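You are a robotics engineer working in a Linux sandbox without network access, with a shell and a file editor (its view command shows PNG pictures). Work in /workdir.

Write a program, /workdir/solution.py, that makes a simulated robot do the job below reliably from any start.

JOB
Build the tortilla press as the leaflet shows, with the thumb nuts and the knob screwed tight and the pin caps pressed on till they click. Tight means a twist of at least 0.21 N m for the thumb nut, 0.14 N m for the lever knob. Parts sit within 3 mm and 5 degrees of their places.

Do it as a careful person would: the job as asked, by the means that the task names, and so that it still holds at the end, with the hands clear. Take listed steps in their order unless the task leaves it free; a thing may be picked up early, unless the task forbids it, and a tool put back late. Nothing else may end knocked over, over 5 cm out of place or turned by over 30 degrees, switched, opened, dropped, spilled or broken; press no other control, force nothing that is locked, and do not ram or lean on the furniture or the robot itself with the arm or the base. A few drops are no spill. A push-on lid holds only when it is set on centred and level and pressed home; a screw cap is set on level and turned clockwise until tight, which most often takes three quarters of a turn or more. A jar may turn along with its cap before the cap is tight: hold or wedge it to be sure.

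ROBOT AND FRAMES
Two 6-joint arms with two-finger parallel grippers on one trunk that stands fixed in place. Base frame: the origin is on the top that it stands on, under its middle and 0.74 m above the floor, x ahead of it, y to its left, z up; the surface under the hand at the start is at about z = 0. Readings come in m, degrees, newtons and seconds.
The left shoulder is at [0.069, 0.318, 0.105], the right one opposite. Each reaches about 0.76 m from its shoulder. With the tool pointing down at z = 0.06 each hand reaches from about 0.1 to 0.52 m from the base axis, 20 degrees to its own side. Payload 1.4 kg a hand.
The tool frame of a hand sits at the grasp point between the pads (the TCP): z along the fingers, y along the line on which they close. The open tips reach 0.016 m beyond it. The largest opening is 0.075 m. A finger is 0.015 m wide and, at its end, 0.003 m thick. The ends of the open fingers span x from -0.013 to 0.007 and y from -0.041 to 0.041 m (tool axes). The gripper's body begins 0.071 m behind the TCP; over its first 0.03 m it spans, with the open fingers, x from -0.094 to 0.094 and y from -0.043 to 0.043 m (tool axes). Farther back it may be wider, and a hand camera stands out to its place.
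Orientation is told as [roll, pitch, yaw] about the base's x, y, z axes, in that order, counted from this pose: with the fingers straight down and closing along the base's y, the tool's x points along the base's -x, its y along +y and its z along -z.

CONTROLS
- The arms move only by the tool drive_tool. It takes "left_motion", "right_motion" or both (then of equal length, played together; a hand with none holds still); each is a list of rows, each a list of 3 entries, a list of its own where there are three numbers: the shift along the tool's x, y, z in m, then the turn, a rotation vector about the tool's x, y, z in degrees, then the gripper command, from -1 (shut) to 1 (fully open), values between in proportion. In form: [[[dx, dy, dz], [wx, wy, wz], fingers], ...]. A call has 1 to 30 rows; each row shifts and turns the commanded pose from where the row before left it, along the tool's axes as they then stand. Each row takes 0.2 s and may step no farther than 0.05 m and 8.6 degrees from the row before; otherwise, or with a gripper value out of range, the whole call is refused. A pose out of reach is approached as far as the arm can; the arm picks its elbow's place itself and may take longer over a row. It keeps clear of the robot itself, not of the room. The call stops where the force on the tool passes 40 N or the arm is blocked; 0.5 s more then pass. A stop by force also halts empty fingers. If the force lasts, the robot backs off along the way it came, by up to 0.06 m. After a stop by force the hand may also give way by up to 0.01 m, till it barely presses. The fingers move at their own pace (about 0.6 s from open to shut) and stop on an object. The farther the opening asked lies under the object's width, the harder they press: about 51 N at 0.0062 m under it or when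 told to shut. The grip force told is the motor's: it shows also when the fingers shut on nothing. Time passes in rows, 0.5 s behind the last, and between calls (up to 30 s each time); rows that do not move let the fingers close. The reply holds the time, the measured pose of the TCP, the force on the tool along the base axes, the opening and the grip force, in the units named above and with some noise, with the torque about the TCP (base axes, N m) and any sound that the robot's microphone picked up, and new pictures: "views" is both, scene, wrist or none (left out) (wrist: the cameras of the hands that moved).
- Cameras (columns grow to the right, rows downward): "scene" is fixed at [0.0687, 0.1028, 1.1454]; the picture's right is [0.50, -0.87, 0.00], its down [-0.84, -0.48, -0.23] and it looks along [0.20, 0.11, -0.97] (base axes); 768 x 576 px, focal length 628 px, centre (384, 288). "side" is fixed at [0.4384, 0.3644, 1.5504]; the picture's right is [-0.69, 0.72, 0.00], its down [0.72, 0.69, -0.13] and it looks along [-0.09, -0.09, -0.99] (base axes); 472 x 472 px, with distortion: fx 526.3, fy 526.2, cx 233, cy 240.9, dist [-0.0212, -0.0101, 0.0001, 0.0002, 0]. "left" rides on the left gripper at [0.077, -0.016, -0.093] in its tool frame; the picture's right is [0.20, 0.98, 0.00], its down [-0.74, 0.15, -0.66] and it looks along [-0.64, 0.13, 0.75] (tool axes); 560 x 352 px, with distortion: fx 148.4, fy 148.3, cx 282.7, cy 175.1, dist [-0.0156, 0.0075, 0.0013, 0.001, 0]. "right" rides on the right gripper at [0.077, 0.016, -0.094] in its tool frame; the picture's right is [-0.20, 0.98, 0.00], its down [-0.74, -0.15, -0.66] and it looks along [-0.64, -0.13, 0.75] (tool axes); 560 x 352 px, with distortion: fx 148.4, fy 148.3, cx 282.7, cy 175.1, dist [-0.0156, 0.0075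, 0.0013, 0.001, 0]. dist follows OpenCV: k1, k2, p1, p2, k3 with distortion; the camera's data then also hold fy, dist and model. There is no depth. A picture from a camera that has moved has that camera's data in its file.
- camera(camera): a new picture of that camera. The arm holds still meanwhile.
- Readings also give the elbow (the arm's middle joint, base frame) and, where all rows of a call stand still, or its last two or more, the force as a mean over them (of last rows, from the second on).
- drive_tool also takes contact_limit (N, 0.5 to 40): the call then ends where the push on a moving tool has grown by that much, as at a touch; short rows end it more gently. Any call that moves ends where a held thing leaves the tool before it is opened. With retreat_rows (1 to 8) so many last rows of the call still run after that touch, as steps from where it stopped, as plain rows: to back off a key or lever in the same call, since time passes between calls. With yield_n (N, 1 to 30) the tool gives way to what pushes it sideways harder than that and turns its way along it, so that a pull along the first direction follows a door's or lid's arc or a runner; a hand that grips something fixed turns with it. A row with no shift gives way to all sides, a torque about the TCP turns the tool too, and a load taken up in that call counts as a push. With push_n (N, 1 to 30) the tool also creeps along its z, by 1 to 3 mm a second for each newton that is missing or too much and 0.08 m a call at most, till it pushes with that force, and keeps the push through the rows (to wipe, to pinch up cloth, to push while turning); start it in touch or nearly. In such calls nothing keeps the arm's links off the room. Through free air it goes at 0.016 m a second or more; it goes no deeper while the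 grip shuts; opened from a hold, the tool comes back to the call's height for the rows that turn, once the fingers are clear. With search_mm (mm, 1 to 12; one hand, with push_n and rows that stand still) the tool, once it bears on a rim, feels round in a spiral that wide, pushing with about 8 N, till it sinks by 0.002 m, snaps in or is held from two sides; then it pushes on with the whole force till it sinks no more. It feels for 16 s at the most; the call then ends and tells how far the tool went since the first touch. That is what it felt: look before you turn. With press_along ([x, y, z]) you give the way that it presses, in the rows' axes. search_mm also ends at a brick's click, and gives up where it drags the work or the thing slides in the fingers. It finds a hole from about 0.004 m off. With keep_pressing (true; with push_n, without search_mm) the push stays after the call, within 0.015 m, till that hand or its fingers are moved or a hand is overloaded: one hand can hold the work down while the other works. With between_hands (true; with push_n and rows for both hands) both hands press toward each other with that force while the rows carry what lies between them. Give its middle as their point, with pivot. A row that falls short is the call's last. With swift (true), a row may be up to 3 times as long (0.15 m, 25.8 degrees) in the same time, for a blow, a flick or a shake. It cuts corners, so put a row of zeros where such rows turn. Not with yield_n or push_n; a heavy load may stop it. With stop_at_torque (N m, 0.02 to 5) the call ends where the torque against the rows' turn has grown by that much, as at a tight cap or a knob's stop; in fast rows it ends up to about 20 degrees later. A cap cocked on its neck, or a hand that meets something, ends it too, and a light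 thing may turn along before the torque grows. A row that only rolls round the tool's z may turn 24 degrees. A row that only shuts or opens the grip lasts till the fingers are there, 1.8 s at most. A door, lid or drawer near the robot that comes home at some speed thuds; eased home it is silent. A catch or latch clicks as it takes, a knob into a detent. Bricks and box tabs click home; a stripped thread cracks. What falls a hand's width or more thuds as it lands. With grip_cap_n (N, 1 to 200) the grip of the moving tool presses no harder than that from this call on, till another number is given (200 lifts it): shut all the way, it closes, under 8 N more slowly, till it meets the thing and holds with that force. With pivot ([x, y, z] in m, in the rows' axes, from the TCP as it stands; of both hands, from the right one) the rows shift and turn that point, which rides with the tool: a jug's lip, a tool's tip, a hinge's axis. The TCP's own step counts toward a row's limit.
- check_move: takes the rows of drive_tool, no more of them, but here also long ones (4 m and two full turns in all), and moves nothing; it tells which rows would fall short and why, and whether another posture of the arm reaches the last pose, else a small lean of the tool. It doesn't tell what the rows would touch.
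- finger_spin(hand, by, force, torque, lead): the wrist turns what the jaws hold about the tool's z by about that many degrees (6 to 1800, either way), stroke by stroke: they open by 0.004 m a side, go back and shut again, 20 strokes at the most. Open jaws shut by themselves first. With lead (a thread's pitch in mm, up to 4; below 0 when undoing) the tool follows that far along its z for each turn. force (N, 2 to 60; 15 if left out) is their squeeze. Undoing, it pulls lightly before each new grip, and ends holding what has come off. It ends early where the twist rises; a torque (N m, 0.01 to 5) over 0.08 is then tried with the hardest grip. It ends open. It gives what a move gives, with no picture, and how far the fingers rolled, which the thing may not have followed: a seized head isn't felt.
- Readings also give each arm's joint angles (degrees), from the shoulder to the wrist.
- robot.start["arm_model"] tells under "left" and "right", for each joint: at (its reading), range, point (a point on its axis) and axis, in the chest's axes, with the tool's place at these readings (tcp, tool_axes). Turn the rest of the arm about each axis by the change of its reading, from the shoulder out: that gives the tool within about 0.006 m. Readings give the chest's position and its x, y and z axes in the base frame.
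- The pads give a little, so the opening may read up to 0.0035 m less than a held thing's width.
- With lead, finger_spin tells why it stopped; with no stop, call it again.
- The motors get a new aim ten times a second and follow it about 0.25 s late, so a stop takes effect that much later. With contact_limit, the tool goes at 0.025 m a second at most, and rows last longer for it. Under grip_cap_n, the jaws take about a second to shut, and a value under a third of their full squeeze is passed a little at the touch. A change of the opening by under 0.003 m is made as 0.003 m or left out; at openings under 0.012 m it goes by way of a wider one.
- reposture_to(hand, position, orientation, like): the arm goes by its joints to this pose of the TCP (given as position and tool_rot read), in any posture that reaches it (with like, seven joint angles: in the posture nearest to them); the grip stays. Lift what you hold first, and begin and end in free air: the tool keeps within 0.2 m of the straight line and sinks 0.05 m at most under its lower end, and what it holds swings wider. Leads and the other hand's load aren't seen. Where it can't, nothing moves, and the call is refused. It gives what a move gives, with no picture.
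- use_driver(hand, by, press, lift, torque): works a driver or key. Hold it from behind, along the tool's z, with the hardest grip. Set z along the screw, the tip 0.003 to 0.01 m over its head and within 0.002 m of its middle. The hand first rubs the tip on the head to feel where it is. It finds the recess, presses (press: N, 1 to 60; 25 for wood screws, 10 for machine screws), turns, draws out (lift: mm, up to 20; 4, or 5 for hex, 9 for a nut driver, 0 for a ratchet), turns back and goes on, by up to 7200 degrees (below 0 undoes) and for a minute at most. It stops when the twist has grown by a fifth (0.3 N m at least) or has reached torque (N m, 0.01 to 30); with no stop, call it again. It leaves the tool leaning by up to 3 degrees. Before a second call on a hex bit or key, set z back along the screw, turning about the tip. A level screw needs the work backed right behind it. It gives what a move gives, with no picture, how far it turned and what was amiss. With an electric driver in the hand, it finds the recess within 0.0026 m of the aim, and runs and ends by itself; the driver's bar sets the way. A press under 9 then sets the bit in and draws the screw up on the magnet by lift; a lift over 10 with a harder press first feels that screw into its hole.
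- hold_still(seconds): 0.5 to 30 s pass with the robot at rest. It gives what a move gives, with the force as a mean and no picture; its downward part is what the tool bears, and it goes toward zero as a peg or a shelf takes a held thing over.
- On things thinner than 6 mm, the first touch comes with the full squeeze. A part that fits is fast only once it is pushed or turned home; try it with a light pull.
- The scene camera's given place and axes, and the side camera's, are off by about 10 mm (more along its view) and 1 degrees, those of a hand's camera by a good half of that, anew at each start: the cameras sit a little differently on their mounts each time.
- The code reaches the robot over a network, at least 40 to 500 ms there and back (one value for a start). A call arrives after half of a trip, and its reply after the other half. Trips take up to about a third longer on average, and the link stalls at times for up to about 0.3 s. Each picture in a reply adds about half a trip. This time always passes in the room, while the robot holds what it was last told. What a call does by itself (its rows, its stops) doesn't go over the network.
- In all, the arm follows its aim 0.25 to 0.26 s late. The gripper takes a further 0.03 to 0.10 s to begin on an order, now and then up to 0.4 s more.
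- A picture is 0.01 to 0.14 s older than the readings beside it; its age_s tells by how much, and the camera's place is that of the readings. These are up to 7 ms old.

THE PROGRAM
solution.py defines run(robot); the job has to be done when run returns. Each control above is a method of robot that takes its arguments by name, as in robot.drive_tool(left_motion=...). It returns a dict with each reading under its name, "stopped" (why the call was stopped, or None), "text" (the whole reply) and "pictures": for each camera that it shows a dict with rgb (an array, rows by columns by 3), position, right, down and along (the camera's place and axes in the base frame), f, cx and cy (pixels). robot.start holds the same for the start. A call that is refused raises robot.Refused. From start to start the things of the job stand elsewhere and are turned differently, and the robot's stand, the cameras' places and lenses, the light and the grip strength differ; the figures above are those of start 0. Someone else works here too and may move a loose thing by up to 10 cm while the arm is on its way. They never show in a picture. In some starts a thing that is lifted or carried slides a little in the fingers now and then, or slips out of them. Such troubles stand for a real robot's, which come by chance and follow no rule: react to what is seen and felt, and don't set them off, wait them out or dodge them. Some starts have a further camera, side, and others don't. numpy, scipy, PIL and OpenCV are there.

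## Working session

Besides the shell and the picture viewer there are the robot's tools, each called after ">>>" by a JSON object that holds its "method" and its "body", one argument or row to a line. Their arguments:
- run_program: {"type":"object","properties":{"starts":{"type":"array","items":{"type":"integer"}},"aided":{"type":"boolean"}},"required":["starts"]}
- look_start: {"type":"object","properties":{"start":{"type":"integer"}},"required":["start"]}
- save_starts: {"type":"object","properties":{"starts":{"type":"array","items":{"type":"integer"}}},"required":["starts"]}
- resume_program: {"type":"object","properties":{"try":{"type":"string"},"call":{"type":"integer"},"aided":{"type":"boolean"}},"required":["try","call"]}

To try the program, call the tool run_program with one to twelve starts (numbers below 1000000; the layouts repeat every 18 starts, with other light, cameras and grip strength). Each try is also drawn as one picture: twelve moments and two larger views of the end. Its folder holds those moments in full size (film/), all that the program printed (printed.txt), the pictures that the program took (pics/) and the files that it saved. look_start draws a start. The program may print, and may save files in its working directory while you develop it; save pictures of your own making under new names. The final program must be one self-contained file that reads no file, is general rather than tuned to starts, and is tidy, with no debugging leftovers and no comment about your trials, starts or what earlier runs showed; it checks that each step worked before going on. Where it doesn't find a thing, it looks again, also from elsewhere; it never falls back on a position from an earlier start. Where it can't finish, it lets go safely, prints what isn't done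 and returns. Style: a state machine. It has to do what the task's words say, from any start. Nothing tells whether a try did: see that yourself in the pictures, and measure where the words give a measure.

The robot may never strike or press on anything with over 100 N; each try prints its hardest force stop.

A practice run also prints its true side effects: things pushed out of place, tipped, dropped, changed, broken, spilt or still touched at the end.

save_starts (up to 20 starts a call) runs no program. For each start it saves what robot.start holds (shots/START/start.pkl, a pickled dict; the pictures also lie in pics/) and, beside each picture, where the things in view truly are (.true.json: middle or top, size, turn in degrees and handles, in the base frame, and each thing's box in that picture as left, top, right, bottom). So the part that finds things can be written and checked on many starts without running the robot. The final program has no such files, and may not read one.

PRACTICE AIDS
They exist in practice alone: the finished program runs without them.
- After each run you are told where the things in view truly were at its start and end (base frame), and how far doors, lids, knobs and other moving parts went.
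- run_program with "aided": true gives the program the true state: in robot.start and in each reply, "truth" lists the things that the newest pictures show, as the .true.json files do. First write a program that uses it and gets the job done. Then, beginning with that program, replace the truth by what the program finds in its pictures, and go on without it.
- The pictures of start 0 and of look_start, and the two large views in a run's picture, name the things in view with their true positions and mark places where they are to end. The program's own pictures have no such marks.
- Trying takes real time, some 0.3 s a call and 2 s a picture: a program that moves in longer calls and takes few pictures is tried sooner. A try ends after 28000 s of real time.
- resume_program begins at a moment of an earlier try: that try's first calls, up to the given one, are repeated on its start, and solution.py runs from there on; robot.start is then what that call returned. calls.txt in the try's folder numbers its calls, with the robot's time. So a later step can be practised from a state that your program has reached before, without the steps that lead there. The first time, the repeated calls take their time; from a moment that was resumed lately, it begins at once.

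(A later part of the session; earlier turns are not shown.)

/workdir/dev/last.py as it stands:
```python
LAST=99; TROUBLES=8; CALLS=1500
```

```bash
cd /workdir; cat src/s11_skills.py src/s12_job.py
```

```text
# ---------------------------------------------------------------------------------------------
# Picking, placing, pressing and screwing
# ---------------------------------------------------------------------------------------------

FULL_GRIP, LIGHT_GRIP = 200, {"nut": 25, "knob": 19}
SEATED, TIGHT = 0.17, {"nut": 0.35, "knob": 0.25}
WIGGLE = (0.4, -0.4, 0.4, -0.4, 0.4, -0.4, 0.35, -0.25, 0.12, 0)
LEAD, HARDEST_PUSH = 0.012, 6


class Hands(Planner):
    def drive(self, plans, **options):
        stopped = super().drive(plans, **options)
        for arm in self.arms:
            if arm.held and arm.width < (min(HANDLING[arm.held.kind].widths) - 8) * MM:
                thing = self.unload(arm, None)
                self.forget(thing)
                raise Trouble(f"the {thing.kind} slipped out of the fingers")
        return stopped

    def feel(self, arm, thing):
        """Checks that the shut fingers have the thing between them."""
        misses = arm.width / MM - np.array(HANDLING[thing.kind].widths)
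        if not np.any((misses > -5) & (misses < 3)):
            raise Trouble(f"the fingers closed to {arm.width:.4f} m on the {thing.kind}")

    def unload(self, arm, parent):
        thing, arm.held, arm.joints.load = arm.held, None, []
        thing.hand_to(parent)
        return thing

    def hover_over(self, arm, thing, grip, way):
        """Brings the open fingers over a thing; they open less where there is little room."""
        wide, narrow = self.rate_openings(arm, thing.kind, [thing], thing.pose @ grip, way)
        self.park(self.other(arm))
        self.travel(arm, self.reach(arm, raised(thing.pose @ grip, HOVER, way)),
                    HANDLING[thing.kind].width + (NARROW if narrow < wide else WIDE))

    def close_in(self, arm, thing, grip, way, distance):
        """From that far off along way, looks once more and brings the open fingers round a thing."""
        self.settle(arm, raised(thing.pose @ grip, 0.8 * distance, way), 2 * MM, tries=2)
        self.look(arm, thing)
        if self.slide(arm, raised(thing.pose @ grip, 0.003, way)):
            raise Trouble(f"the hand met something on its way to the {thing.kind}")
        self.settle(arm, thing.pose @ grip, 1 * MM, tries=3)

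    def squeeze(self, arm, thing):
        if self.drive({arm: [(arm.aim, SHUT)] * 2}, grip_cap_n=FULL_GRIP):
            raise Trouble("the fingers were stopped")
        if arm.width < min(HANDLING[thing.kind].widths) * MM / 2 and thing is not self.other(arm).held:
            self.forget(thing)
        self.feel(arm, thing)

    def grasp(self, arm, thing, grip, way):
        """Takes a thing into the hand, from the hover over it."""
        self.close_in(arm, thing, grip, way, HOVER)
        self.squeeze(arm, thing)
        slip = untwist(inv(arm.hand.pose) @ thing.pose @ grip) * (1, 0, 1, 0, 1, 0)
        thing.put(arm.hand, twist(slip) @ inv(squared(grip)), spread(0.01, 0.01))
        thing.blur(thing.looseness((0.8, 0.3, 0.6), (0.7, 1.5, 0.7), arm.hand.pose @ shift(z=0.008)))
        centre = apply(thing.local, CENTRES_OF_MASS.get(thing.kind, thing.shape.middle))
        arm.held, arm.joints.load = thing, [(6, centre, MASSES[thing.kind] * GRAVITY)]
        thing.lie, thing.floor, thing.lie_proofs = 0, None, None

    def take_hold(self, arm, thing, grip):
        """Grips a pin's head or a cap where it sits."""
        way = -(thing.pose @ grip)[:3, 2]
        thing.blur(spread((0.3, 3, 0.3), (0.5, 5, 0.5)))
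        self.travel(arm, self.reach(arm, raised(thing.pose @ grip, HOVER, way)), HANDLING[thing.kind].width + WIDE)
        self.look(arm, thing, thing.parent)
        self.close_in(arm, thing, grip, way, HOVER)
        self.squeeze(arm, thing)

    def let_go(self, arm, parent=None):
        """Eases off and opens the fingers a little."""
        if arm.held:
            self.unload(arm, parent)
        plan = self.rows_through(arm, [arm.q], 0.01)
        aim = plan[-1][0]
        self.drive({arm: plan + [(aim, arm.opening)] + [(aim, min(arm.width + NARROW + 1 * MM, FULL_OPENING))] * 2})

    def draw_off(self, arm, way):
        """Moves straight out along way or, where that is cramped, along the way with the most room and headroom."""
        aside = [unit(ring(disc(1, corners=8), slope)) for slope in (1, 0.15)]
        ways = np.vstack([way, Z, -arm.hand.pose[:3, 2], *aside])
        poses = raised(arm.hand.pose, np.linspace(0, HOVER, 8)[1:], ways[:, None])
        qs = arm.solve(np.concatenate([poses, raised(poses[:, -1:], 0.03)], 1))
        reached = np.cumprod(arm.slack(qs) > 0, 1) > 0
        scores = np.full(reached.shape, -1 * MM)
        scores[reached] = np.minimum(self.space(arm).clearance(qs[reached]), 2 * MM)
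        best = (scores[:, :-1].sum(1) + 0.05 * scores[:, -1] + 6 * MM * (np.arange(len(ways)) == 0)).argmax()
        if reached[best, 0] and self.slide(arm, poses[best][reached[best, :-1]][-1]):
            raise Trouble(f"the {arm.name} hand did not come free")

    def holding_at(self, arm, T):
        return T @ inv(arm.held.local)

    def align(self, arm, viewers, anchor, seat, *guides):
        """Looks and corrects until the held part stands at seat in anchor's frame."""
        for _ in range(4):
            for viewer in viewers:
                self.look(viewer, arm.held, anchor, *guides)
            T = self.holding_at(arm, anchor.pose @ seat)
            if self.miss(arm, T) < 0.7 * MM:
                return
            self.settle(arm, T, 0.7 * MM, tries=3)

    def wiggle_to(self, arm, T, push=None):
        """Goes over to a pose near by under a fading wiggle; may push with a force as well."""
        q = self.reach(arm, T)
        shares = np.minimum(np.arange(1, len(WIGGLE) + 1) / 6, 1)
        aims = arm.aim + np.outer(shares, arm.command(q, push) - arm.aim) + np.outer(WIGGLE, quiet_dither(q))
        return self.drive({arm: [(aim, arm.opening) for aim in aims]})

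    def short_of(self, arm, T, way):
        """How far the held part's keys have yet to go along way until the hand is at T."""
        keys = apply(arm.held.local, HANDLING[arm.held.kind].keys)
        return ((apply(T, keys) - apply(arm.hand.pose, keys)) @ way).max()

    def work_in(self, arm, T, way, rim):
        """Works the held part along way until the hand is at T; tells how far short it stays.

        Stuck on the rim, which lies that far before T, it taps round about; past it, it pushes harder.
        What the other hand gives way, if it holds the counterpart, is not counted as gained.
        """
        other, key = self.other(arm), apply(arm.held.local, HANDLING[arm.held.kind].keys[0])
        taps, stood = list(T @ arm.held.local @ TAPS[arm.held.kind] @ inv(arm.held.local)), other.hand.pose

        def still_to_go():
            return self.short_of(arm, T, way) + (other.hand.pose - stood)[:3, 3] @ way

        force, short = 0.0, still_to_go()
        while short > 1 * MM:
            aimed = max(short - LEAD, 0 if arm.held.kind in SWIVELLING else -0.002)
            if self.wiggle_to(arm, raised(T, aimed, -way), force * way):
                break
            before, short = short, still_to_go()
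            on_rim = short > rim - max(0.0025, rim / 7)
            if before - short > 0.003 and short - aimed < 0.0055:
                force = max(force - 1, 0)
            elif short < 0.0025 or (on_rim and not taps) or (force == HARDEST_PUSH and before - short < 1 * MM):
                break
            elif on_rim:
                lag = apply(T, key) - apply(arm.hand.pose, key)
                T, force = raised(taps.pop(0), 0.6, np.clip(lag - way * (lag @ way), -0.003, 0.003)), 0.0
                self.wiggle_to(arm, raised(T, max(rim, short) + 0.003, -way))
                short = still_to_go()
            else:
                force = min(force + 1.5, HARDEST_PUSH)
        return short

    def press_together(self, pushes):
        """Pushes each hand along its way, harder and harder, until a snap is heard."""
        postures, snaps = {arm: arm.q for arm in pushes}, self.snaps

        def leaning(force, rows):
            steps = {arm: arm.command(postures[arm], way * force) - arm.aim for arm, way in pushes.items()}
            rows = max(rows, *(int(np.abs(step).sum() / 6) + 1 for step in steps.values()))
            shares = np.r_[np.arange(1, rows + 1) / rows, 1, 1]
            return {arm: arm.aim + np.outer(shares, step) for arm, step in steps.items()}

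        def follow(aims):
            return self.drive({arm: [(aim, arm.opening) for aim in aims[arm]] for arm in aims})

        for force in (5, 10, 13, 15, 17, 19, 21):
            if not self.permits(leaning(force, 4)) or follow(leaning(force, 4)) or self.snaps > snaps:
                break
        follow(leaning(0, 8))

    def swing(self, arm, axis, grip, start, end, stride):
        """The aims that turn the hand about the z of axis from one angle to another."""
        angles = np.linspace(start, end, 1 + max(1, int(np.ceil(abs(end - start) / stride))))[1:]
        return [arm.command(q) for q in self.reach(arm, axis @ turn(2, angles) @ grip)]

    def stroke(self, arm, thing, axis, grip, sweep, torque=None):
        """Grips and turns clockwise; tells whether the torque rose, and the pose that it turned axis to.

        Up to a given torque it turns slowly; else quickly, with a grip that slips before the thread can strip.
        """
        if torque:
            sweep, stride, options = min(sweep, 56), 2, dict(stop_at_torque=torque, grip_cap_n=FULL_GRIP)
        else:
            stride, options = 15, dict(stop_at_torque=SEATED, grip_cap_n=LIGHT_GRIP[thing.kind], swift=True)
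        aims = [arm.aim] + self.swing(arm, axis, grip, 0, -sweep, stride)
        stopped = self.drive({arm: [(aim, SHUT) for aim in aims]}, **options)
        self.feel(arm, thing)
        return "torque" in (stopped or ""), inv(axis) @ arm.hand.pose @ inv(grip)

    def swing_back(self, arm, thing, axis, grip, angle, lead):
        """Opens and turns back, aiming ahead by lead for the joints' friction; gives the lead for next time."""
        aims = [arm.aim] * 2 + [aim + lead for aim in self.swing(arm, axis, grip, -angle, 0, 18)]
        if self.drive({arm: [(aim, HANDLING[thing.kind].width + WIDE) for aim in aims]}, swift=True):
            raise Trouble(f"the hand met something round the {thing.kind}")
        return np.clip(lead + 0.7 * (self.reach(arm, axis @ grip) - arm.q), -STICTION, STICTION)


# ---------------------------------------------------------------------------------------------
# Fitting the parts to the press
# ---------------------------------------------------------------------------------------------

THREAD_RUN, THREAD_PITCH = 0.006, 0.001
SNAP_RUN, PIN_PLAY = 0.0036, 0.0026


def thread_of(kind):
    """How far over its seat a part comes to rest before it is screwed down."""
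    return THREAD_RUN if kind in SCREWED else 0.0


def sits(thing, T, above=0.0):
    """Whether a part is believed to be at T, or up to that far before it."""
    how = HANDLING[thing.kind]
    keys = how.keys[:1] if thing.kind in SWIVELLING else how.keys
    misses = apply(inv(T) @ thing.pose, keys) - keys
    along = misses @ how.way
    return along.max() < above + 0.0035 and norm(misses - np.outer(along, how.way)).max() < 0.006


class Fitter(Hands):
    """fitted holds the parts on the press by their step's name, and done counts the finished steps."""

    def __init__(self, robot):
        super().__init__(robot)
        self.base = next(thing for thing in self.missing if thing.kind == "base")
        self.fitted, self.done = {"base": self.base}, 0

    @property
    def step(self):
        return LEAFLET[min(self.done, len(LEAFLET) - 1)]

    @property
    def anchor(self):
        return self.fitted[self.step.anchor]

    @property
    def pin(self):
        """The pin that this step's cap goes on."""
        return self.fitted[self.step.name.replace("cap", "pin")] if self.step.kind == "cap" else None

    def loose(self, kind):
        return [thing for thing in self.things if thing.kind == kind and thing.parent is None]

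    def forget(self, thing):
        """A part that has gone from the press has to be fitted anew; the plate and the lever cannot go."""
        if thing.kind in SWIVELLING and thing in self.fitted.values():
            return thing.hand_to(self.base)
        super().forget(thing)
        for number, step in enumerate(LEAFLET):
            if self.fitted.get(step.name) is thing:
                del self.fitted[step.name]
                self.done = min(self.done, number)
        if thing is self.base:
            raise Trouble("the base is not where it was")

    def nudge(self, mm, *parts):
        """Allows that the base has been pushed, and those of parts that can swing swung, by about that much."""
        self.base.blur(self.base.looseness((mm, mm, 0.01), (0.01, 0.01, mm / 3)))
        for part in parts:
            if part.kind in SWIVELLING:
                pivot = part.pose @ shift(*HANDLING[part.kind].keys[0])
                part.blur(part.looseness((mm / 3, mm / 3, 0.01), (0.01, 0.01, 0.6 * mm), pivot))

    def seat_near(self, T):
        """Of the like seats of this step's part on its anchor, the one that is turned most as T."""
        seats = self.step.seat @ HANDLING[self.step.kind].seat_turns
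        return min(seats, key=lambda seat: apart(self.anchor.pose @ seat, T)[1])

    def square_up(self, thing):
        """Of a thing's like turns, counts from the one that stands upright and faces like the base."""
        turns = HANDLING[thing.kind].turns
        poses = inv(self.base.pose) @ thing.pose @ turns
        thing.rebase(turns[(2 * poses[:, 2, 2] + poses[:, 0, 0]).argmax()])

    def insert(self, arm, anchor, seat, travel):
        """Moves the held part from that far off to its seat on anchor; tells which hands looked on."""
        thing, how, other = arm.held, HANDLING[arm.held.kind], self.other(arm)
        run, guides, viewers = thread_of(thing.kind), [self.base], [arm]
        if thing.kind == "cap":
            run, guides, viewers = SNAP_RUN, [self.base, self.pin], [other, arm]
        hover, rest = raised(seat, travel, how.way), raised(seat, run, how.way)
        for attempt in range(3):
            if thing.kind in WATCHED or (attempt and thing.kind != "cap"):
                postures = self.line(arm, self.holding_at(arm, anchor.pose @ rest))
                if self.watch(other, thing, self.base, postures=postures):
                    viewers = [other, arm]
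            self.nudge(1, anchor)
            self.align(arm, viewers, anchor, hover, *guides)
            short = self.work_in(arm, self.holding_at(arm, anchor.pose @ rest), -anchor.pose[:3, :3] @ how.way,
                                 travel - CLEARANCE - run)
            if short < 0.0035 and how.way is not Z:
                return viewers
            for viewer in viewers:
                self.look(viewer, thing, self.base)
< truncated lines 294-337 >
...ros(6), TIGHT[thing.kind]
        for _ in range(int(3000 / sweep) + 12):
            T = raised(self.anchor.pose @ axis, self.thread_left(thing) - 0.5 * MM)
            self.settle(arm, T @ grip, 1.5 * MM, tries=2)
            resisted, turned = self.stroke(arm, thing, T, grip, sweep, torque if slowly else None)
            if slowly and not resisted:
                torque = max(0.9 * torque, 0.8 * TIGHT[thing.kind])
            angle = (30 - heading(turned)) % 360 - 30
            thing.local = thing.local @ shift(z=-min(angle / 360 * THREAD_PITCH, self.thread_left(thing)))
            stuck = stuck + 1 if slowly and resisted and angle < 12 else 0
            if stuck >= (1 if self.thread_left(thing) < THREAD_PITCH else 3):
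                return
            slowly, lead = resisted, self.swing_back(arm, thing, T, grip, angle, lead)
            if norm(turned[:2, 3]) > 0.0025:
                self.nudge(1.5, self.anchor)
                self.look(arm, thing, self.anchor, self.base)
        raise Trouble(f"the {thing.kind} does not get tight")

    def steady_pin(self, arm, T):
        """Has the other hand hold the pin's head against the bracket, clear of this hand at T."""
        holds, costs = self.rate_pairs(arm, T[None], self.pin)
        if not np.isfinite(costs).any():
            raise Trouble("the other hand cannot hold the pin")
        other, hold = self.other(arm), holds[costs.argmin()]
        if not np.isfinite(self.space(other, without=[self.pin]).rate(hold, -hold[:3, 2], HOVER)):
            self.park(arm)
        self.take_hold(other, self.pin, inv(self.pin.pose) @ hold)
        way = -self.anchor.pose[:3, 1]
        self.wiggle_to(other, raised(other.hand.pose, 0.002, way), 3.5 * way)

    def press_cap(self, arm):
        """Presses the cap and its pin together, lets go of the pin and sets the cap against the bracket."""
        other, way = self.other(arm), self.anchor.pose[:3, 1]
        self.press_together({arm: way, other: -way})
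        self.nudge(2)
        self.let_go(other)
        self.draw_off(other, -other.hand.pose[:3, 2])
        if self.snaps:
            self.wiggle_to(arm, raised(arm.hand.pose, PIN_PLAY, way), 2 * way)
            self.pin.local = self.pin.local @ shift(y=PIN_PLAY)


# ---------------------------------------------------------------------------------------------
# The job as a state machine: each state returns the next one
# ---------------------------------------------------------------------------------------------

ATTEMPTS_A_STEP = 20
STRAIGHT, STRAIGHT_ENOUGH = 0.0012, 0.0025


class Job(Fitter):
    def __init__(self, robot):
        super().__init__(robot)
        self.attempts, self.tight, self.move = 0, False, None

    def run(self, state):
        while state:
            try:
                state = state()
            except (Trouble, np.linalg.LinAlgError) as trouble:
                print(f"{self.step.name}: {trouble}")
                for arm in self.arms:
                    arm.mishaps.append(arm.hand.pose)
                self.attempts += 1
                state = self.recover
            if self.attempts > ATTEMPTS_A_STEP:
                state = self.give_up()

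    def survey(self):
        """Finds the parts and measures them from close by."""
        for arm in self.arms:
            self.wrist_picture(arm)
        self.tour(lambda: self.missing)
        for arm in self.arms:
            self.base.seen_close = False
            self.inspect(self.base, [arm])
        if self.base in self.missing:
            raise Trouble("the base is not to be found")
        for thing in sorted(self.things, key=lambda thing: -thing.centre[1]):
            if thing.kind != "leaflet" and thing.parent is None:
                self.inspect(thing, self.nearest_arms(thing))
        return self.next_step

    def next_step(self):
        """Picks the state that takes the present step further."""
        if self.done == len(LEAFLET):
            return self.finish
        if self.base in self.missing:
            return self.survey
        thing = self.fitted.get(self.step.name)
        if thing is None:
            return self.review if self.step.kind == "pin" else self.choose
        if thing.kind == "cap":
            return self.review if self.snaps else self.press
        if self.tight:
            return self.review if thing.kind == "knob" else self.tick_off
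        if not sits(thing, self.anchor.pose @ self.seat_near(thing.pose), thread_of(thing.kind)):
            return self.refit
        return self.tighten if thing.kind in SCREWED else self.tick_off

    def tick_off(self):
        print(f"{self.step.name}: done")
        self.done += 1
        self.attempts, self.snaps, self.tight = 0, 0, False
        for arm in self.arms:
            arm.mishaps.clear()
        return self.next_step

    def choose(self):
        """Looks for this step's part and plans its move."""
        kind = self.step.kind
        self.attempts += 1
        self.scan_with("scene")
        self.seek(kind, lambda: not self.loose(kind))
        for thing in self.loose(kind):
            self.inspect(thing, self.nearest_arms(thing))
        if not self.loose(kind):
            self.attempts += 6
            raise Trouble(f"no {kind} is to be found")
        upright = [thing for thing in self.loose(kind) if thing.guise.upright]
        if upright:
            self.move = self.plan_move(upright, self.anchor.pose @ self.step.seat, self.pin)
        else:
            self.move = self.plan_righting(self.loose(kind)[0])
        return self.fetch

    def fetch(self):
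        """Picks the part up, unless it or its neighbours turn out to lie elsewhere."""
        _, arm, thing, grip, way, *_ = self.move
        expected, missing = thing.pose, len(self.missing)
        self.hover_over(arm, thing, grip, way)
        if not self.look(arm, thing, others=5) or thing.ends_unsure and self.attempts < 6:
            arm.mishaps.append(thing.pose @ grip)
            if thing in self.things:
                self.forget(thing)
        if len(self.missing) > missing:
            self.scan_with(arm)
            return self.choose
        distance, angle = apart(expected, thing.pose)
        room = self.space(arm, arm.opening, [thing]).rate(thing.pose @ grip, way, HOVER)
        if distance > 0.008 or angle > 6 or not np.isfinite(room):
            return self.choose
        upright = thing.guise.upright
        self.grasp(arm, thing, grip, way)
        self.draw_off(arm, way)
        self.look(arm, thing)
        if not upright:
            return self.put_away
        return self.set_down if self.move.is_relay else self.fit

    def put_away(self):
        """Finds a place on the table for the held part, unless its grip cannot set it upright."""
        move = self.plan_set_down(self.move.arm)
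        self.move = move or self.move
        return self.set_down if move else self.hand_over

    def hand_over(self):
        """Has the other hand take the held part by a proper grip; if it cannot make it out, the part goes back."""
        giver, taker, thing = self.move.arm, self.other(self.move.arm), self.move.thing
        self.attempts += 1
        q, grip = self.plan_hand_over(giver)
        self.travel(giver, q)
        self.look(giver, thing)
        way = -(thing.pose @ grip)[:3, 2]
        self.travel(taker, self.reach(taker, raised(thing.pose @ grip, HOVER, way)), HANDLING[thing.kind].width + WIDE)
        if not self.look(taker, thing):
            if not self.move.is_relay:
                raise Trouble(f"the {taker.name} hand does not see the {thing.kind}")
            self.park(taker)
            return self.set_down
        self.grasp(taker, thing, grip, way)
        giver.held, giver.joints.load, self.move = None, [], self.move._replace(arm=taker)
        self.let_go(giver)
        self.draw_off(giver, -giver.hand.pose[:3, 2])
        self.park(giver)
        self.look(taker, thing)
        return self.put_away

    def set_down(self):
        """Puts the held part on the table."""
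        _, arm, thing, _, _, place, _ = self.move
        self.travel(arm, self.reach(arm, self.holding_at(arm, raised(place, 0.02))))
        self.look(arm, thing, others=4)
        self.settle(arm, self.holding_at(arm, raised(place, 0.012)), 2 * MM, tries=2)
        self.wiggle_to(arm, self.holding_at(arm, raised(place, -0.002)))
        if self.short_of(arm, self.holding_at(arm, place), -Z) > 0.005:
            raise Trouble(f"something is in the way under the {thing.kind}")
        self.let_go(arm)
        self.square_up(thing)
        stand = shift(*thing.pose[:2, 3]) @ turn(2, heading(thing.pose))
        thing.put(None, stand @ thing.guise.lying, spread(0.01, 0.01))
        thing.blur(thing.looseness((3, 3, 0.15), (0.05, 0.05, 2)))
        thing.doubt_lie(thing.kind in self.upset)
        self.draw_off(arm, Z)
        self.look(arm, thing)
        return self.next_step

    def fit(self):
        """Brings the held part to its seat; a cap is pressed on at once."""
        _, arm, thing, _, _, place, _ = self.move
        how, anchor, seat = HANDLING[thing.kind], self.anchor, self.seat_near(place)
        if self.pin:
            self.steady_pin(arm, self.holding_at(arm, anchor.pose @ seat))
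        self.travel(arm, self.reach(arm, self.holding_at(arm, anchor.pose @ raised(seat, how.travel, how.way))))
        viewers = self.insert(arm, anchor, seat, how.travel)
        self.fitted[self.step.name] = thing
        if self.pin:
            self.press_cap(arm)
        self.leave(arm, anchor)
        self.check_seat(viewers, thread_of(thing.kind))
        return self.next_step

    def refit(self):
        """Takes a part again that has not stayed in its place."""
        thing = self.fitted[self.step.name]
        self.attempts += 1
        viewers = self.take_again(thing, self.anchor, self.seat_near(thing.pose), HANDLING[thing.kind].travel)
        self.check_seat(viewers, thread_of(thing.kind))
        return self.next_step

    def tighten(self):
        """Screws down a nut or the knob that stands on its thread."""
        thing, anchor = self.fitted[self.step.name], self.anchor
        _, arm, axis, grip, sweep = self.plan_strokes(thing, anchor.pose @ self.step.seat)
        start = raised(axis, self.thread_left(thing)) @ grip
        axis, first_grip = inv(anchor.pose) @ axis, inv(thing.pose) @ start
        self.park(self.other(arm))
        self.travel(arm, self.reach(arm, raised(start, 0.02)), HANDLING[thing.kind].width + WIDE)
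        seen = self.look(arm, thing, anchor, self.base)
        self.close_in(arm, thing, first_grip, Z, 0.02)
        if not seen:
            self.squeeze(arm, thing)
        self.screw(thing, arm, axis, grip, sweep)
        self.tight = True
        self.let_go(arm)
        thing.blur(thing.looseness((0.3, 0.3, 3), 0.3))
        self.nudge(2, anchor)
        self.draw_off(arm, Z)
        self.check_seat([arm], 0)
        if not sits(thing, anchor.pose @ self.seat_near(thing.pose)):
            self.tight = False
            raise Trouble(f"the {thing.kind} has jammed over its seat")
        return self.next_step

    def press(self):
        """Takes a loose cap and its pin anew, with the stiffest holds, and presses them together."""
        cap = self.fitted[self.step.name]
        arm = min(self.arms, key=lambda arm: arm.side * self.anchor.pose[1, 1])
        poses, costs = self.rate_holds(arm, cap)
        costs = costs + self.rate_pairs(arm, poses, self.pin)[1].min(0, initial=np.inf)
        if not np.isfinite(costs).any():
            raise Trouble("the hands cannot hold the cap and its pin")
        self.park(arm)
        self.steady_pin(arm, poses[costs.argmin()])
        self.take_hold(arm, cap, inv(cap.pose) @ poses[costs.argmin()])
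        self.press_cap(arm)
        self.let_go(arm)
        self.draw_off(arm, -arm.hand.pose[:3, 2])
        if not self.snaps:
            raise Trouble("the cap does not click")
        return self.next_step

    def review(self):
        """Sets the plate or the lever right: its hole before the pin goes in, and its free end afterwards."""
        step = [step for step in LEAFLET[:self.done] if step.kind in SWIVELLING][-1]
        thing, (pivot, end), pinned = self.fitted[step.name], HANDLING[step.kind].keys, self.step.kind != "pin"
        self.nudge(2.5, thing)
        thing.blur(thing.looseness((0.01 if pinned else 2, 0.01, 0.01), 0.01))
        seen = False
        for arm in self.arms:
            self.watch(arm, thing, self.base, key=int(pinned))
            seen |= self.look(arm, thing, self.base)
        if not seen:
            raise Trouble(f"the {thing.kind} is not to be seen")
        seat = inv(self.base.pose) @ thing.pose
        (along, _, _), (_, aside, _) = apply(inv(step.seat) @ seat, (pivot, end)) - (pivot, end)
        if abs(aside if pinned else along) < min(STRAIGHT * (1 + self.attempts / 8), STRAIGHT_ENOUGH):
            return self.tick_off if pinned else self.choose
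        self.attempts += 2
        swing = shift(*pivot) @ turn(2, aside / (pivot - end)[0] / DEG) @ shift(*-pivot)
        self.take_again(thing, self.base, seat @ swing if pinned else step.seat, 0.002)
        return self.review

    def recover(self):
        """Frees both hands, putting down what they carry."""
        self.nudge(2)
        self.upset.add(self.step.kind)
        for arm in self.arms:
            if arm.opening == SHUT and arm.held in (None, *self.fitted.values()):
                self.let_go(arm, self.anchor if arm.held and arm.held.kind in ("pad", "knob") else self.base)
                self.draw_off(arm, -arm.hand.pose[:3, 2])
        for arm in self.arms + self.arms[:1]:
            with suppress(Trouble):
                if not arm.held:
                    self.park(arm)
        for arm in self.arms:
            if arm.held:
                self.set_fingers(arm, SHUT)
                self.look(arm, arm.held)
                self.scan_with("scene")
                if self.space(arm).clearance(arm.q[None])[0] < 0:
                    self.draw_off(arm, Z)
                return self.put_away
        return self.next_step

    def finish(self):
        for arm in self.arms:
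            self.park(arm)
        print("The tortilla press is built.")

    def give_up(self):
        """Puts down what the hands hold and draws them back."""
        for arm in self.arms:
            with suppress(Trouble):
                if arm.held not in (None, *self.fitted.values()):
                    self.move = self.plan_set_down(arm) or self.move
                    self.set_down()
            with suppress(Trouble):
                if arm.opening == SHUT:
                    self.let_go(arm)
                    self.draw_off(arm, Z)
                self.park(arm)
        print("Not done:", ", ".join(step.name for step in LEAFLET[self.done:]) or "drawing the hands back")


def run(robot):
    job = Job(robot)
    job.run(job.survey)
```

```bash
cd /workdir; cat src/s08_rig.py; bash dev/build.sh last.py x16.py; grep -n "CHECKPOINT" runs/056_start126/log.txt | tail -5;  grep -n "CHECKPOINT" runs/056_start134/log.txt | tail -4
```

```text
# ---------------------------------------------------------------------------------------------
# Moving and looking
# ---------------------------------------------------------------------------------------------

SHUT = 0.0
STICTION = np.array([0.7, 1.3, 0.9, 1.5, 1.5, 1.5])
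FADING = np.linspace(1, 0, 14) * np.resize((1, -1), 14)
GOOD_FIT = 0.2


def quiet_dither(q):
    """A joint wiggle that frees every joint from its friction and moves the TCP least."""
    wiggles = grid(*[(1, -1)] * 6) * STICTION
    motion = wiggles @ body_jacobian(q).T * (1, 1, 1, 0.03, 0.03, 0.03)
    return wiggles[norm(motion).argmin()]


def rows_for(arm, plan):
    """The robot's rows for a list of (aim, opening), from the arm's present aim."""
    poses = arm.as_read(np.array([arm.aim] + [aim for aim, _ in plan]))
    steps = [untwist(inv(a) @ b) for a, b in zip(poses, poses[1:])]
    return [[step[:3].tolist(), (step[3:] / DEG).tolist(), float(np.clip(2 * opening / FULL_OPENING - 1, -1, 1))]
            for step, (_, opening) in zip(steps, plan)]


class Rig:
    """The robot and what it believes about the room."""

    def __init__(self, robot):
        self.robot, self.reply = robot, robot.start
        self.belief = Belief()
        self.arms = [Arm(self.belief, name, robot.start) for name in SIDES]
        self.things, self.snaps = [], 0
        balls = [arm.balls(arm.q, arm.width) for arm in self.arms]
        self.walls = np.max([(centres @ WALL_WAYS.T + radii[:, None]).max(0) for centres, radii in balls], 0)

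    def other(self, arm):
        return self.arms[arm is self.arms[0]]

    def space(self, arm, opening=None, without=(), carrying=True):
        other = self.other(arm)
        solids = [(t.shape, t.pose) for t in self.things if t is not arm.held and t not in without]
        load = (arm.held.shape, arm.held.local) if arm.held and carrying else None
        opening = arm.width if opening is None else opening
        return Space(arm, opening, solids, self.walls, other.balls(other.q, other.width), load)

    def call(self, control, **arguments):
        try:
            self.reply = getattr(self.robot, control)(**arguments)
        except self.robot.Refused as refusal:
            raise Trouble(f"{control} was refused: {refusal}")
        self.snaps += "snap" in self.reply["text"]
        for arm in self.arms:
            arm.take_reading(self.reply)
        return self.reply

    def permits(self, aims):
        """Asks the robot whether it would follow lists of aims, one for each arm given."""
        motions = {arm.name + "_motion": rows_for(arm, [(q, arm.opening) for q in qs]) for arm, qs in aims.items()}
        return "fall short" not in self.robot.check_move(**motions)["text"]

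    def drive(self, plans, **options):
        """Plays (aim, opening) lists, one for each arm given. Tells why it stopped, if it did."""
        count = max(map(len, plans.values()))
        for first in range(0, count, 30):
            motions = {}
            for arm, plan in plans.items():
                part = (plan + plan[-1:] * (count - len(plan)))[first:first + 30]
                motions[arm.name + "_motion"] = rows_for(arm, part)
                arm.aim, arm.opening = part[-1]
            reply = self.call("drive_tool", **motions, **options)
            stopped = reply["stopped"] or ("as far as the arm can" in reply["text"] and "it fell short")
            if stopped:
                for arm in plans:
                    arm.aim, arm.aim_known = arm.q, False
                return stopped
        return None

    def rows_through(self, arm, qs, stride, start=None):
        """A plan through joint angles in steps of at most stride (m), from the present aim."""
        plan, last = [], arm.aim if start is None else start
        for q in qs:
            fine = np.linspace(last, arm.command(q), 9)
            tools = chain(fine)[-1]
            steps = np.array([apart(a, b) for a, b in zip(tools, tools[1:])]).max(0) * 8
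            count = int(np.ceil(max(steps[0] / stride, steps[1] / min(8.2, stride * 400), 1e-6)))
            plan += [(aim, arm.opening) for aim in np.linspace(last, fine[-1], count + 1)[1:]]
            last = fine[-1]
        return plan

    def reach(self, arm, T):
        q = arm.solve(T)
        if not np.all(arm.slack(q) > -1):
            raise Trouble(f"the {arm.name} hand cannot reach there")
        return q

    def line(self, arm, T):
        """Joint angles along the straight way from where the hand is to T."""
        count = 1 + int(apart(arm.hand.pose, T)[0] / 0.015)
        return self.reach(arm, between(arm.hand.pose, T, np.arange(1, count + 1) / count))

    def slide(self, arm, T, stride=0.01, **options):
        return self.drive({arm: self.rows_through(arm, self.line(arm, T), stride)}, **options)

    def set_fingers(self, arm, opening):
        if self.drive({arm: [(arm.aim, opening)] * 2}):
            raise Trouble("the fingers were stopped")

    def resume_aim(self, arm):
        """Tells the arm a pose outright, so that the relative rows start from a known one."""
        arm.bias = np.zeros(6)
        q = arm.command(arm.q)
        T = arm.as_read(q)
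        angles = Rotation.from_matrix((T @ DOWN)[:3, :3]).as_euler("xyz", degrees=True)
        with suppress(Trouble):
            self.call("reposture_to", hand=arm.name, position=T[:3, 3].tolist(), orientation=angles.tolist(),
                      like=list(self.reply[arm.name + "_joint angles"]))
            arm.aim, arm.aim_known = q, True

    def travel(self, arm, q, opening=None):
        """Goes to joint angles through free air; the fingers close at once, or open once there is room."""
        if not arm.aim_known or np.abs(arm.bias).max() > 1:
            self.resume_aim(arm)
        space = self.space(arm, None if opening is None else min(opening, arm.width))
        path = space.route(arm.q, q)
        if path is None:
            arm.mishaps.append(arm.frames(q)[-1])
            raise Trouble(f"no free way for the {arm.name} arm")
        plan = [(arm.aim, arm.opening)]
        for a, b in zip(path, path[1:]):
            pieces = np.linspace(a, b, 2 + int(norm((b - a) * JOINT_PACE) / 22))
            gaps = space.clearance(np.linspace(a, b, 3 * len(pieces) - 2))
            for i, piece in enumerate(pieces[1:]):
                stride = np.clip(0.012 + gaps[3 * i:3 * i + 4].min(), 0.015, 0.035 if arm.held else 0.048)
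                plan += self.rows_through(arm, [piece], stride, plan[-1][0])
        if opening is not None:
            aims = np.array([aim for aim, _ in plan])
            cramped = (opening > arm.width + 1 * MM) & (self.space(arm, opening).clearance(aims) < 0.006)
            first = np.flatnonzero(cramped).max(initial=-3) + 3
            plan[first:] = [(aim, opening) for aim in aims[min(first, len(aims) - 1):]]
        stopped = self.drive({arm: plan})
        if stopped or np.abs(arm.q - q).max() > 10:
            arm.aim_known = False
            raise Trouble(f"the {arm.name} arm did not get through: {stopped}")

    def miss(self, arm, T):
        """How far the hand is from T; with a part in it, how far across its way that part's keys are."""
        if arm.held is None:
            return max(apart(arm.hand.pose, T)[0], apart(arm.hand.pose, T)[1] * 0.5 * MM)
        how, error = HANDLING[arm.held.kind], inv(T @ arm.held.local) @ arm.held.pose
        misses = (apply(error, how.keys) - how.keys) * how.weights
        return max(norm(misses).max(), apart(arm.hand.pose, T)[1] * 0.5 * MM)

    def settle(self, arm, T, tolerance, tries=5):
        """Brings the hand to rest at T nearby, wiggling the joints out of their friction."""
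        q = self.reach(arm, T)
        for _ in range(tries):
            if self.miss(arm, T) < tolerance:
                return True
            wiggle = quiet_dither(q)
            plan = self.rows_through(arm, self.line(arm, T), 0.01)[:-1]
            if self.drive({arm: plan + [(arm.command(q) + wiggle * share, arm.opening) for share in FADING]}):
                raise Trouble(f"the {arm.name} hand met something")
            arm.bias = np.clip(arm.bias + 0.8 * (q - arm.q), -4, 4)
        return self.miss(arm, T) < tolerance

    def screen(self, viewer, but=()):
        """A test for which points, given in a camera's frame, are hidden from it or nearly so."""
        into = inv(viewer.pose)
        solids = [(t.shape, into @ t.pose) for t in self.things if t not in but] + [(SEEN_STAND, into)]
        centres, radii = [], []
        for arm in self.arms:
            own = arm.camera is viewer
            balls = arm.balls(arm.q, arm.width)
            centres.append(apply(into, balls[0][:LINK_BALL_COUNT if own else None]))
            radii.append(balls[1][:LINK_BALL_COUNT if own else None])
            if own and arm.hand not in but:
                hand = into @ arm.hand.pose
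                solids += [(FINGERS[s], hand @ shift(y=s * arm.width / 2)) for s in (-1, 1)] + [(PALM, hand)]
        centres, radii = np.vstack(centres), np.concatenate(radii)
        solids = [(shape, inv(T), apply(T, shape.middle), shape.radius + 0.002) for shape, T in solids]

        def hidden(points):
            far = norm(points)
            along = np.clip(points @ centres.T / far[:, None], 0, far[:, None])
            mask = ((centres ** 2).sum(1) - 2 * along * (points @ centres.T) / far[:, None] + along ** 2
                    < radii ** 2).any(1)
            for shape, U, middle, radius in solids:
                ahead = points @ middle / far
                near = ~mask & (middle @ middle - ahead ** 2 < radius ** 2) & (ahead - radius < far)
                if near.any():
                    mask[near] = shape.hides(U[:3, 3], apply(U, points[near]), 1 * MM)
            return mask
        return hidden

    def leeway(self, thing):
        """How a thing may have moved unnoticed: in the fingers, or where it stands loose."""
        for arm in self.arms:
            if arm.held is thing:
                swing = 4 if thing.shape.radius > 0.03 else 0.3
                return thing.looseness((2.5, 0.2, 2.5), (0.4, swing, 0.4), arm.hand.pose @ shift(z=0.008))
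        if thing.parent is None:
            return thing.looseness((2, 2, 0.1), (0.05, 0.05, 12 if thing.kind == "cap" else 1.5))
        return None

    def may_have_swung(self, thing):
        return thing.kind in SWIVELLING and self.belief.relation(thing.parent, thing)[2][5, 5] > (0.3 * DEG) ** 2

    def assembly(self, thing):
        """A thing with all that is fitted to it and has not swung, and their shape as one."""
        members = [thing]
        for member in members:
            members += [t for t in self.things if t.parent is member and not self.may_have_swung(t)]
        if len(members) == 1:
            return members, thing.shape
        shape = Shape()
        for member in members:
            shape.join(member.shape, inv(thing.pose) @ member.pose)
        return members, shape.done()

    def observe(self, picture, viewer, thing, leeway=None, plausible=lambda T: True):
        """Fits a thing, with all that is fitted to it, where it is expected; believes a good fit."""
        members, shape = self.assembly(thing)
        T, _, prior = self.belief.relation(viewer, thing)
        hidden = self.screen(viewer, members)
        fit, looser = fit_shape(picture, shape, T, prior, hidden), np.zeros((6, 6))
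        for freedom, margin in () if leeway is None else ((leeway, 0.01), (12 * leeway, 0.05)):
            moved = fit_shape(picture, shape, T, prior + freedom, hidden)
            if moved and moved.score > GOOD_FIT and moved.size > 25 and plausible(T @ twist(moved.offset)):
                gain = (moved.score - (fit.score if fit else 0) - margin) * moved.size
                before, after = (painted_share(picture, thing.guise, U, hidden) for U in (T, T @ twist(moved.offset)))
                if gain > 3 and after > before - 0.2 and evidence(moved, prior + freedom) > evidence(moved, prior) + 2:
                    fit, looser = moved, freedom
        if fit is None or fit.score < GOOD_FIT or fit.size < 15 or not plausible(T @ twist(fit.offset)):
            return None
        thing.blur(looser)
        self.belief.absorb(viewer, thing, fit)
        return fit

    def picture(self, camera):
        return Picture(self.robot.camera(camera=camera)["pictures"][camera])

    def wrist_picture(self, arm):
        """A picture from a hand that has come to rest; the first ones also tell how its camera sits."""
        for _ in range(4):
            before = arm.hand.pose
            self.drive({arm: [(arm.aim, arm.opening)]}, views="wrist")
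            if apart(before, arm.hand.pose)[0] < 2 * MM:
                break
        picture = Picture(self.reply["pictures"][arm.name])
        if arm.finger_fits < 5 and arm.held is None:
            T, _, prior = self.belief.relation(arm.camera, arm.hand)
            fit = fit_shape(picture, draw_finger_lines(arm.side, arm.width), T, prior,
                            self.screen(arm.camera, [arm.hand]))
            if fit and fit.score > 0.35:
                self.belief.absorb(arm.camera, arm.hand, fit)
                arm.finger_fits += 1
        return picture


3265 solution.py
1693:[825 1838s] CHECKPOINT tick_off done=10
1785:[870 1950s] CHECKPOINT tick_off done=11
1892:[918 2068s] CHECKPOINT tick_off done=12
2017:[970 2196s] CHECKPOINT fit done=12
2202:[1100 2535s] CHECKPOINT abort
1541:[685 1790s] CHECKPOINT set_down done=10
1666:[741 1926s] CHECKPOINT tick_off done=11
1812:[808 2083s] CHECKPOINT tick_off done=12
1887:[819 2103s] CHECKPOINT abort
```

>>> {"method": "resume_program", "body": {
  "try": "056_start126",
  "call": 918
}}

```text
start 126: the program ran to its end; ended at 2548 s after 182 calls; force stops 0; side effects: none; picture: runs/057_start126/film.png
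truly, at the start (base frame, m): press base middle [0.37, 0.25, 0.021], turned -91.0 degrees; hinge bracket middle [0.162, 0.366, 0.025], turned -104.0 degrees; lever bracket middle [0.341, -0.159, 0.046], turned -69.0 degrees; pressing plate middle [0.347, 0.669, 0.031], turned -42.0 degrees; pivot pin middle [0.359, 0.415, 0.011], turned 58.0 degrees; wear pad middle [0.125, -0.096, 0.009], turned -30.0 degrees; press lever middle [0.53, -0.119, 0.017], turned -110.0 degrees; pivot pin middle [0.414, 0.44, 0.011], turned 58.0 degrees; thumb nut middle [0.142, 0.226, 0.008], turned -70.0 degrees; thumb nut middle [0.489, 0.38, 0.008], turned -109.0 degrees; thumb nut middle [0.274, 0.102, 0.008], turned -142.0 degrees; thumb nut middle [0.338, 0.037, 0.008], turned 151.0 degrees; pin cap middle [0.459, 0.111, 0.011], turned -25.0 degrees; pin cap middle [0.358, 0.126, 0.011], turned -25.0 degrees; lever knob middle [0.086, 0.078, 0.017], turned -128.0 degrees; pin rest middle [0.391, 0.418, 0.007], turned -66.0 degrees
truly, at the end (base frame, m): press base middle [0.369, 0.25, 0.021], turned -91.0 degrees; hinge bracket middle [0.487, 0.249, 0.05], turned -90.0 degrees; lever bracket middle [0.252, 0.252, 0.072], turned -90.0 degrees; pressing plate middle [0.39, 0.249, 0.057], turned -90.0 degrees; pivot pin middle [0.487, 0.252, 0.061], turned 179.0 degrees; wear pad middle [0.358, 0.249, 0.085], turned 0.0 degrees; press lever middle [0.36, 0.25, 0.11], turned -91.0 degrees; pivot pin middle [0.252, 0.255, 0.103], turned -1.0 degrees; thumb nut middle [0.487, 0.18, 0.037], turned -122.0 degrees; thumb nut middle [0.488, 0.316, 0.037], turned -144.0 degrees; thumb nut middle [0.251, 0.194, 0.037], turned -164.0 degrees; thumb nut middle [0.252, 0.308, 0.037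], turned -139.0 degrees; pin cap middle [0.251, 0.224, 0.103], turned -178.0 degrees; pin cap middle [0.487, 0.22, 0.061], turned -1.0 degrees; lever knob middle [0.467, 0.249, 0.132], turned -69.0 degrees; pin rest middle [0.391, 0.418, 0.007], turned -66.0 degrees
lever cap: done
knob: done
The tortilla press is built.
```

>>> {"method": "resume_program", "body": {
  "try": "056_start134",
  "call": 808
}}

```text
start 134: the program ran to its end; ended at 2222 s after 99 calls; force stops 0; side effects: none; picture: runs/058_start134/film.png
truly, at the start (base frame, m): press base middle [0.349, 0.255, 0.021], turned -90.0 degrees; hinge bracket middle [0.259, 0.54, 0.025], turned -141.0 degrees; lever bracket middle [0.086, 0.119, 0.046], turned -77.0 degrees; pressing plate middle [0.533, 0.668, 0.031], turned -109.0 degrees; pivot pin middle [0.361, 0.42, 0.011], turned 37.0 degrees; wear pad middle [0.433, -0.176, 0.009], turned -176.0 degrees; press lever middle [0.608, -0.11, 0.017], turned 32.0 degrees; pivot pin middle [0.421, 0.423, 0.011], turned 37.0 degrees; thumb nut middle [0.258, 0.426, 0.008], turned -168.0 degrees; thumb nut middle [0.499, 0.421, 0.008], turned 150.0 degrees; thumb nut middle [0.455, 0.041, 0.008], turned -146.0 degrees; thumb nut middle [0.287, 0.019, 0.008], turned -173.0 degrees; pin cap middle [0.352, 0.086, 0.011], turned -43.0 degrees; pin cap middle [0.462, 0.087, 0.011], turned -10.0 degrees; lever knob middle [0.395, 0.039, 0.017], turned -85.0 degrees; pin rest middle [0.391, 0.41, 0.007], turned -87.0 degrees
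truly, at the end (base frame, m): press base middle [0.348, 0.255, 0.021], turned -90.0 degrees; hinge bracket middle [0.467, 0.254, 0.05], turned 90.0 degrees; lever bracket middle [0.231, 0.255, 0.071], turned -90.0 degrees; pressing plate middle [0.37, 0.255, 0.057], turned -91.0 degrees; pivot pin middle [0.467, 0.257, 0.061], turned -2.0 degrees; wear pad middle [0.34, 0.255, 0.085], turned -1.0 degrees; press lever middle [0.34, 0.255, 0.11], turned -90.0 degrees; pivot pin middle [0.231, 0.258, 0.104], turned -4.0 degrees; thumb nut middle [0.231, 0.312, 0.037], turned 178.0 degrees; thumb nut middle [0.467, 0.323, 0.037], turned 113.0 degrees; thumb nut middle [0.466, 0.187, 0.037], turned -151.0 degrees; thumb nut middle [0.23, 0.198, 0.037], turned 162.0 degrees; pin cap middle [0.466, 0.226, 0.061], turned -2.0 degrees; pin cap middle [0.395, 0.101, 0.011], turned -169.0 degrees; lever knob middle [0.369, 0.028, 0.016], turned -61.0 degrees; pin rest middle [0.392, 0.41, 0.007], turned -86.0 degrees
Not done: lever cap, knob
```

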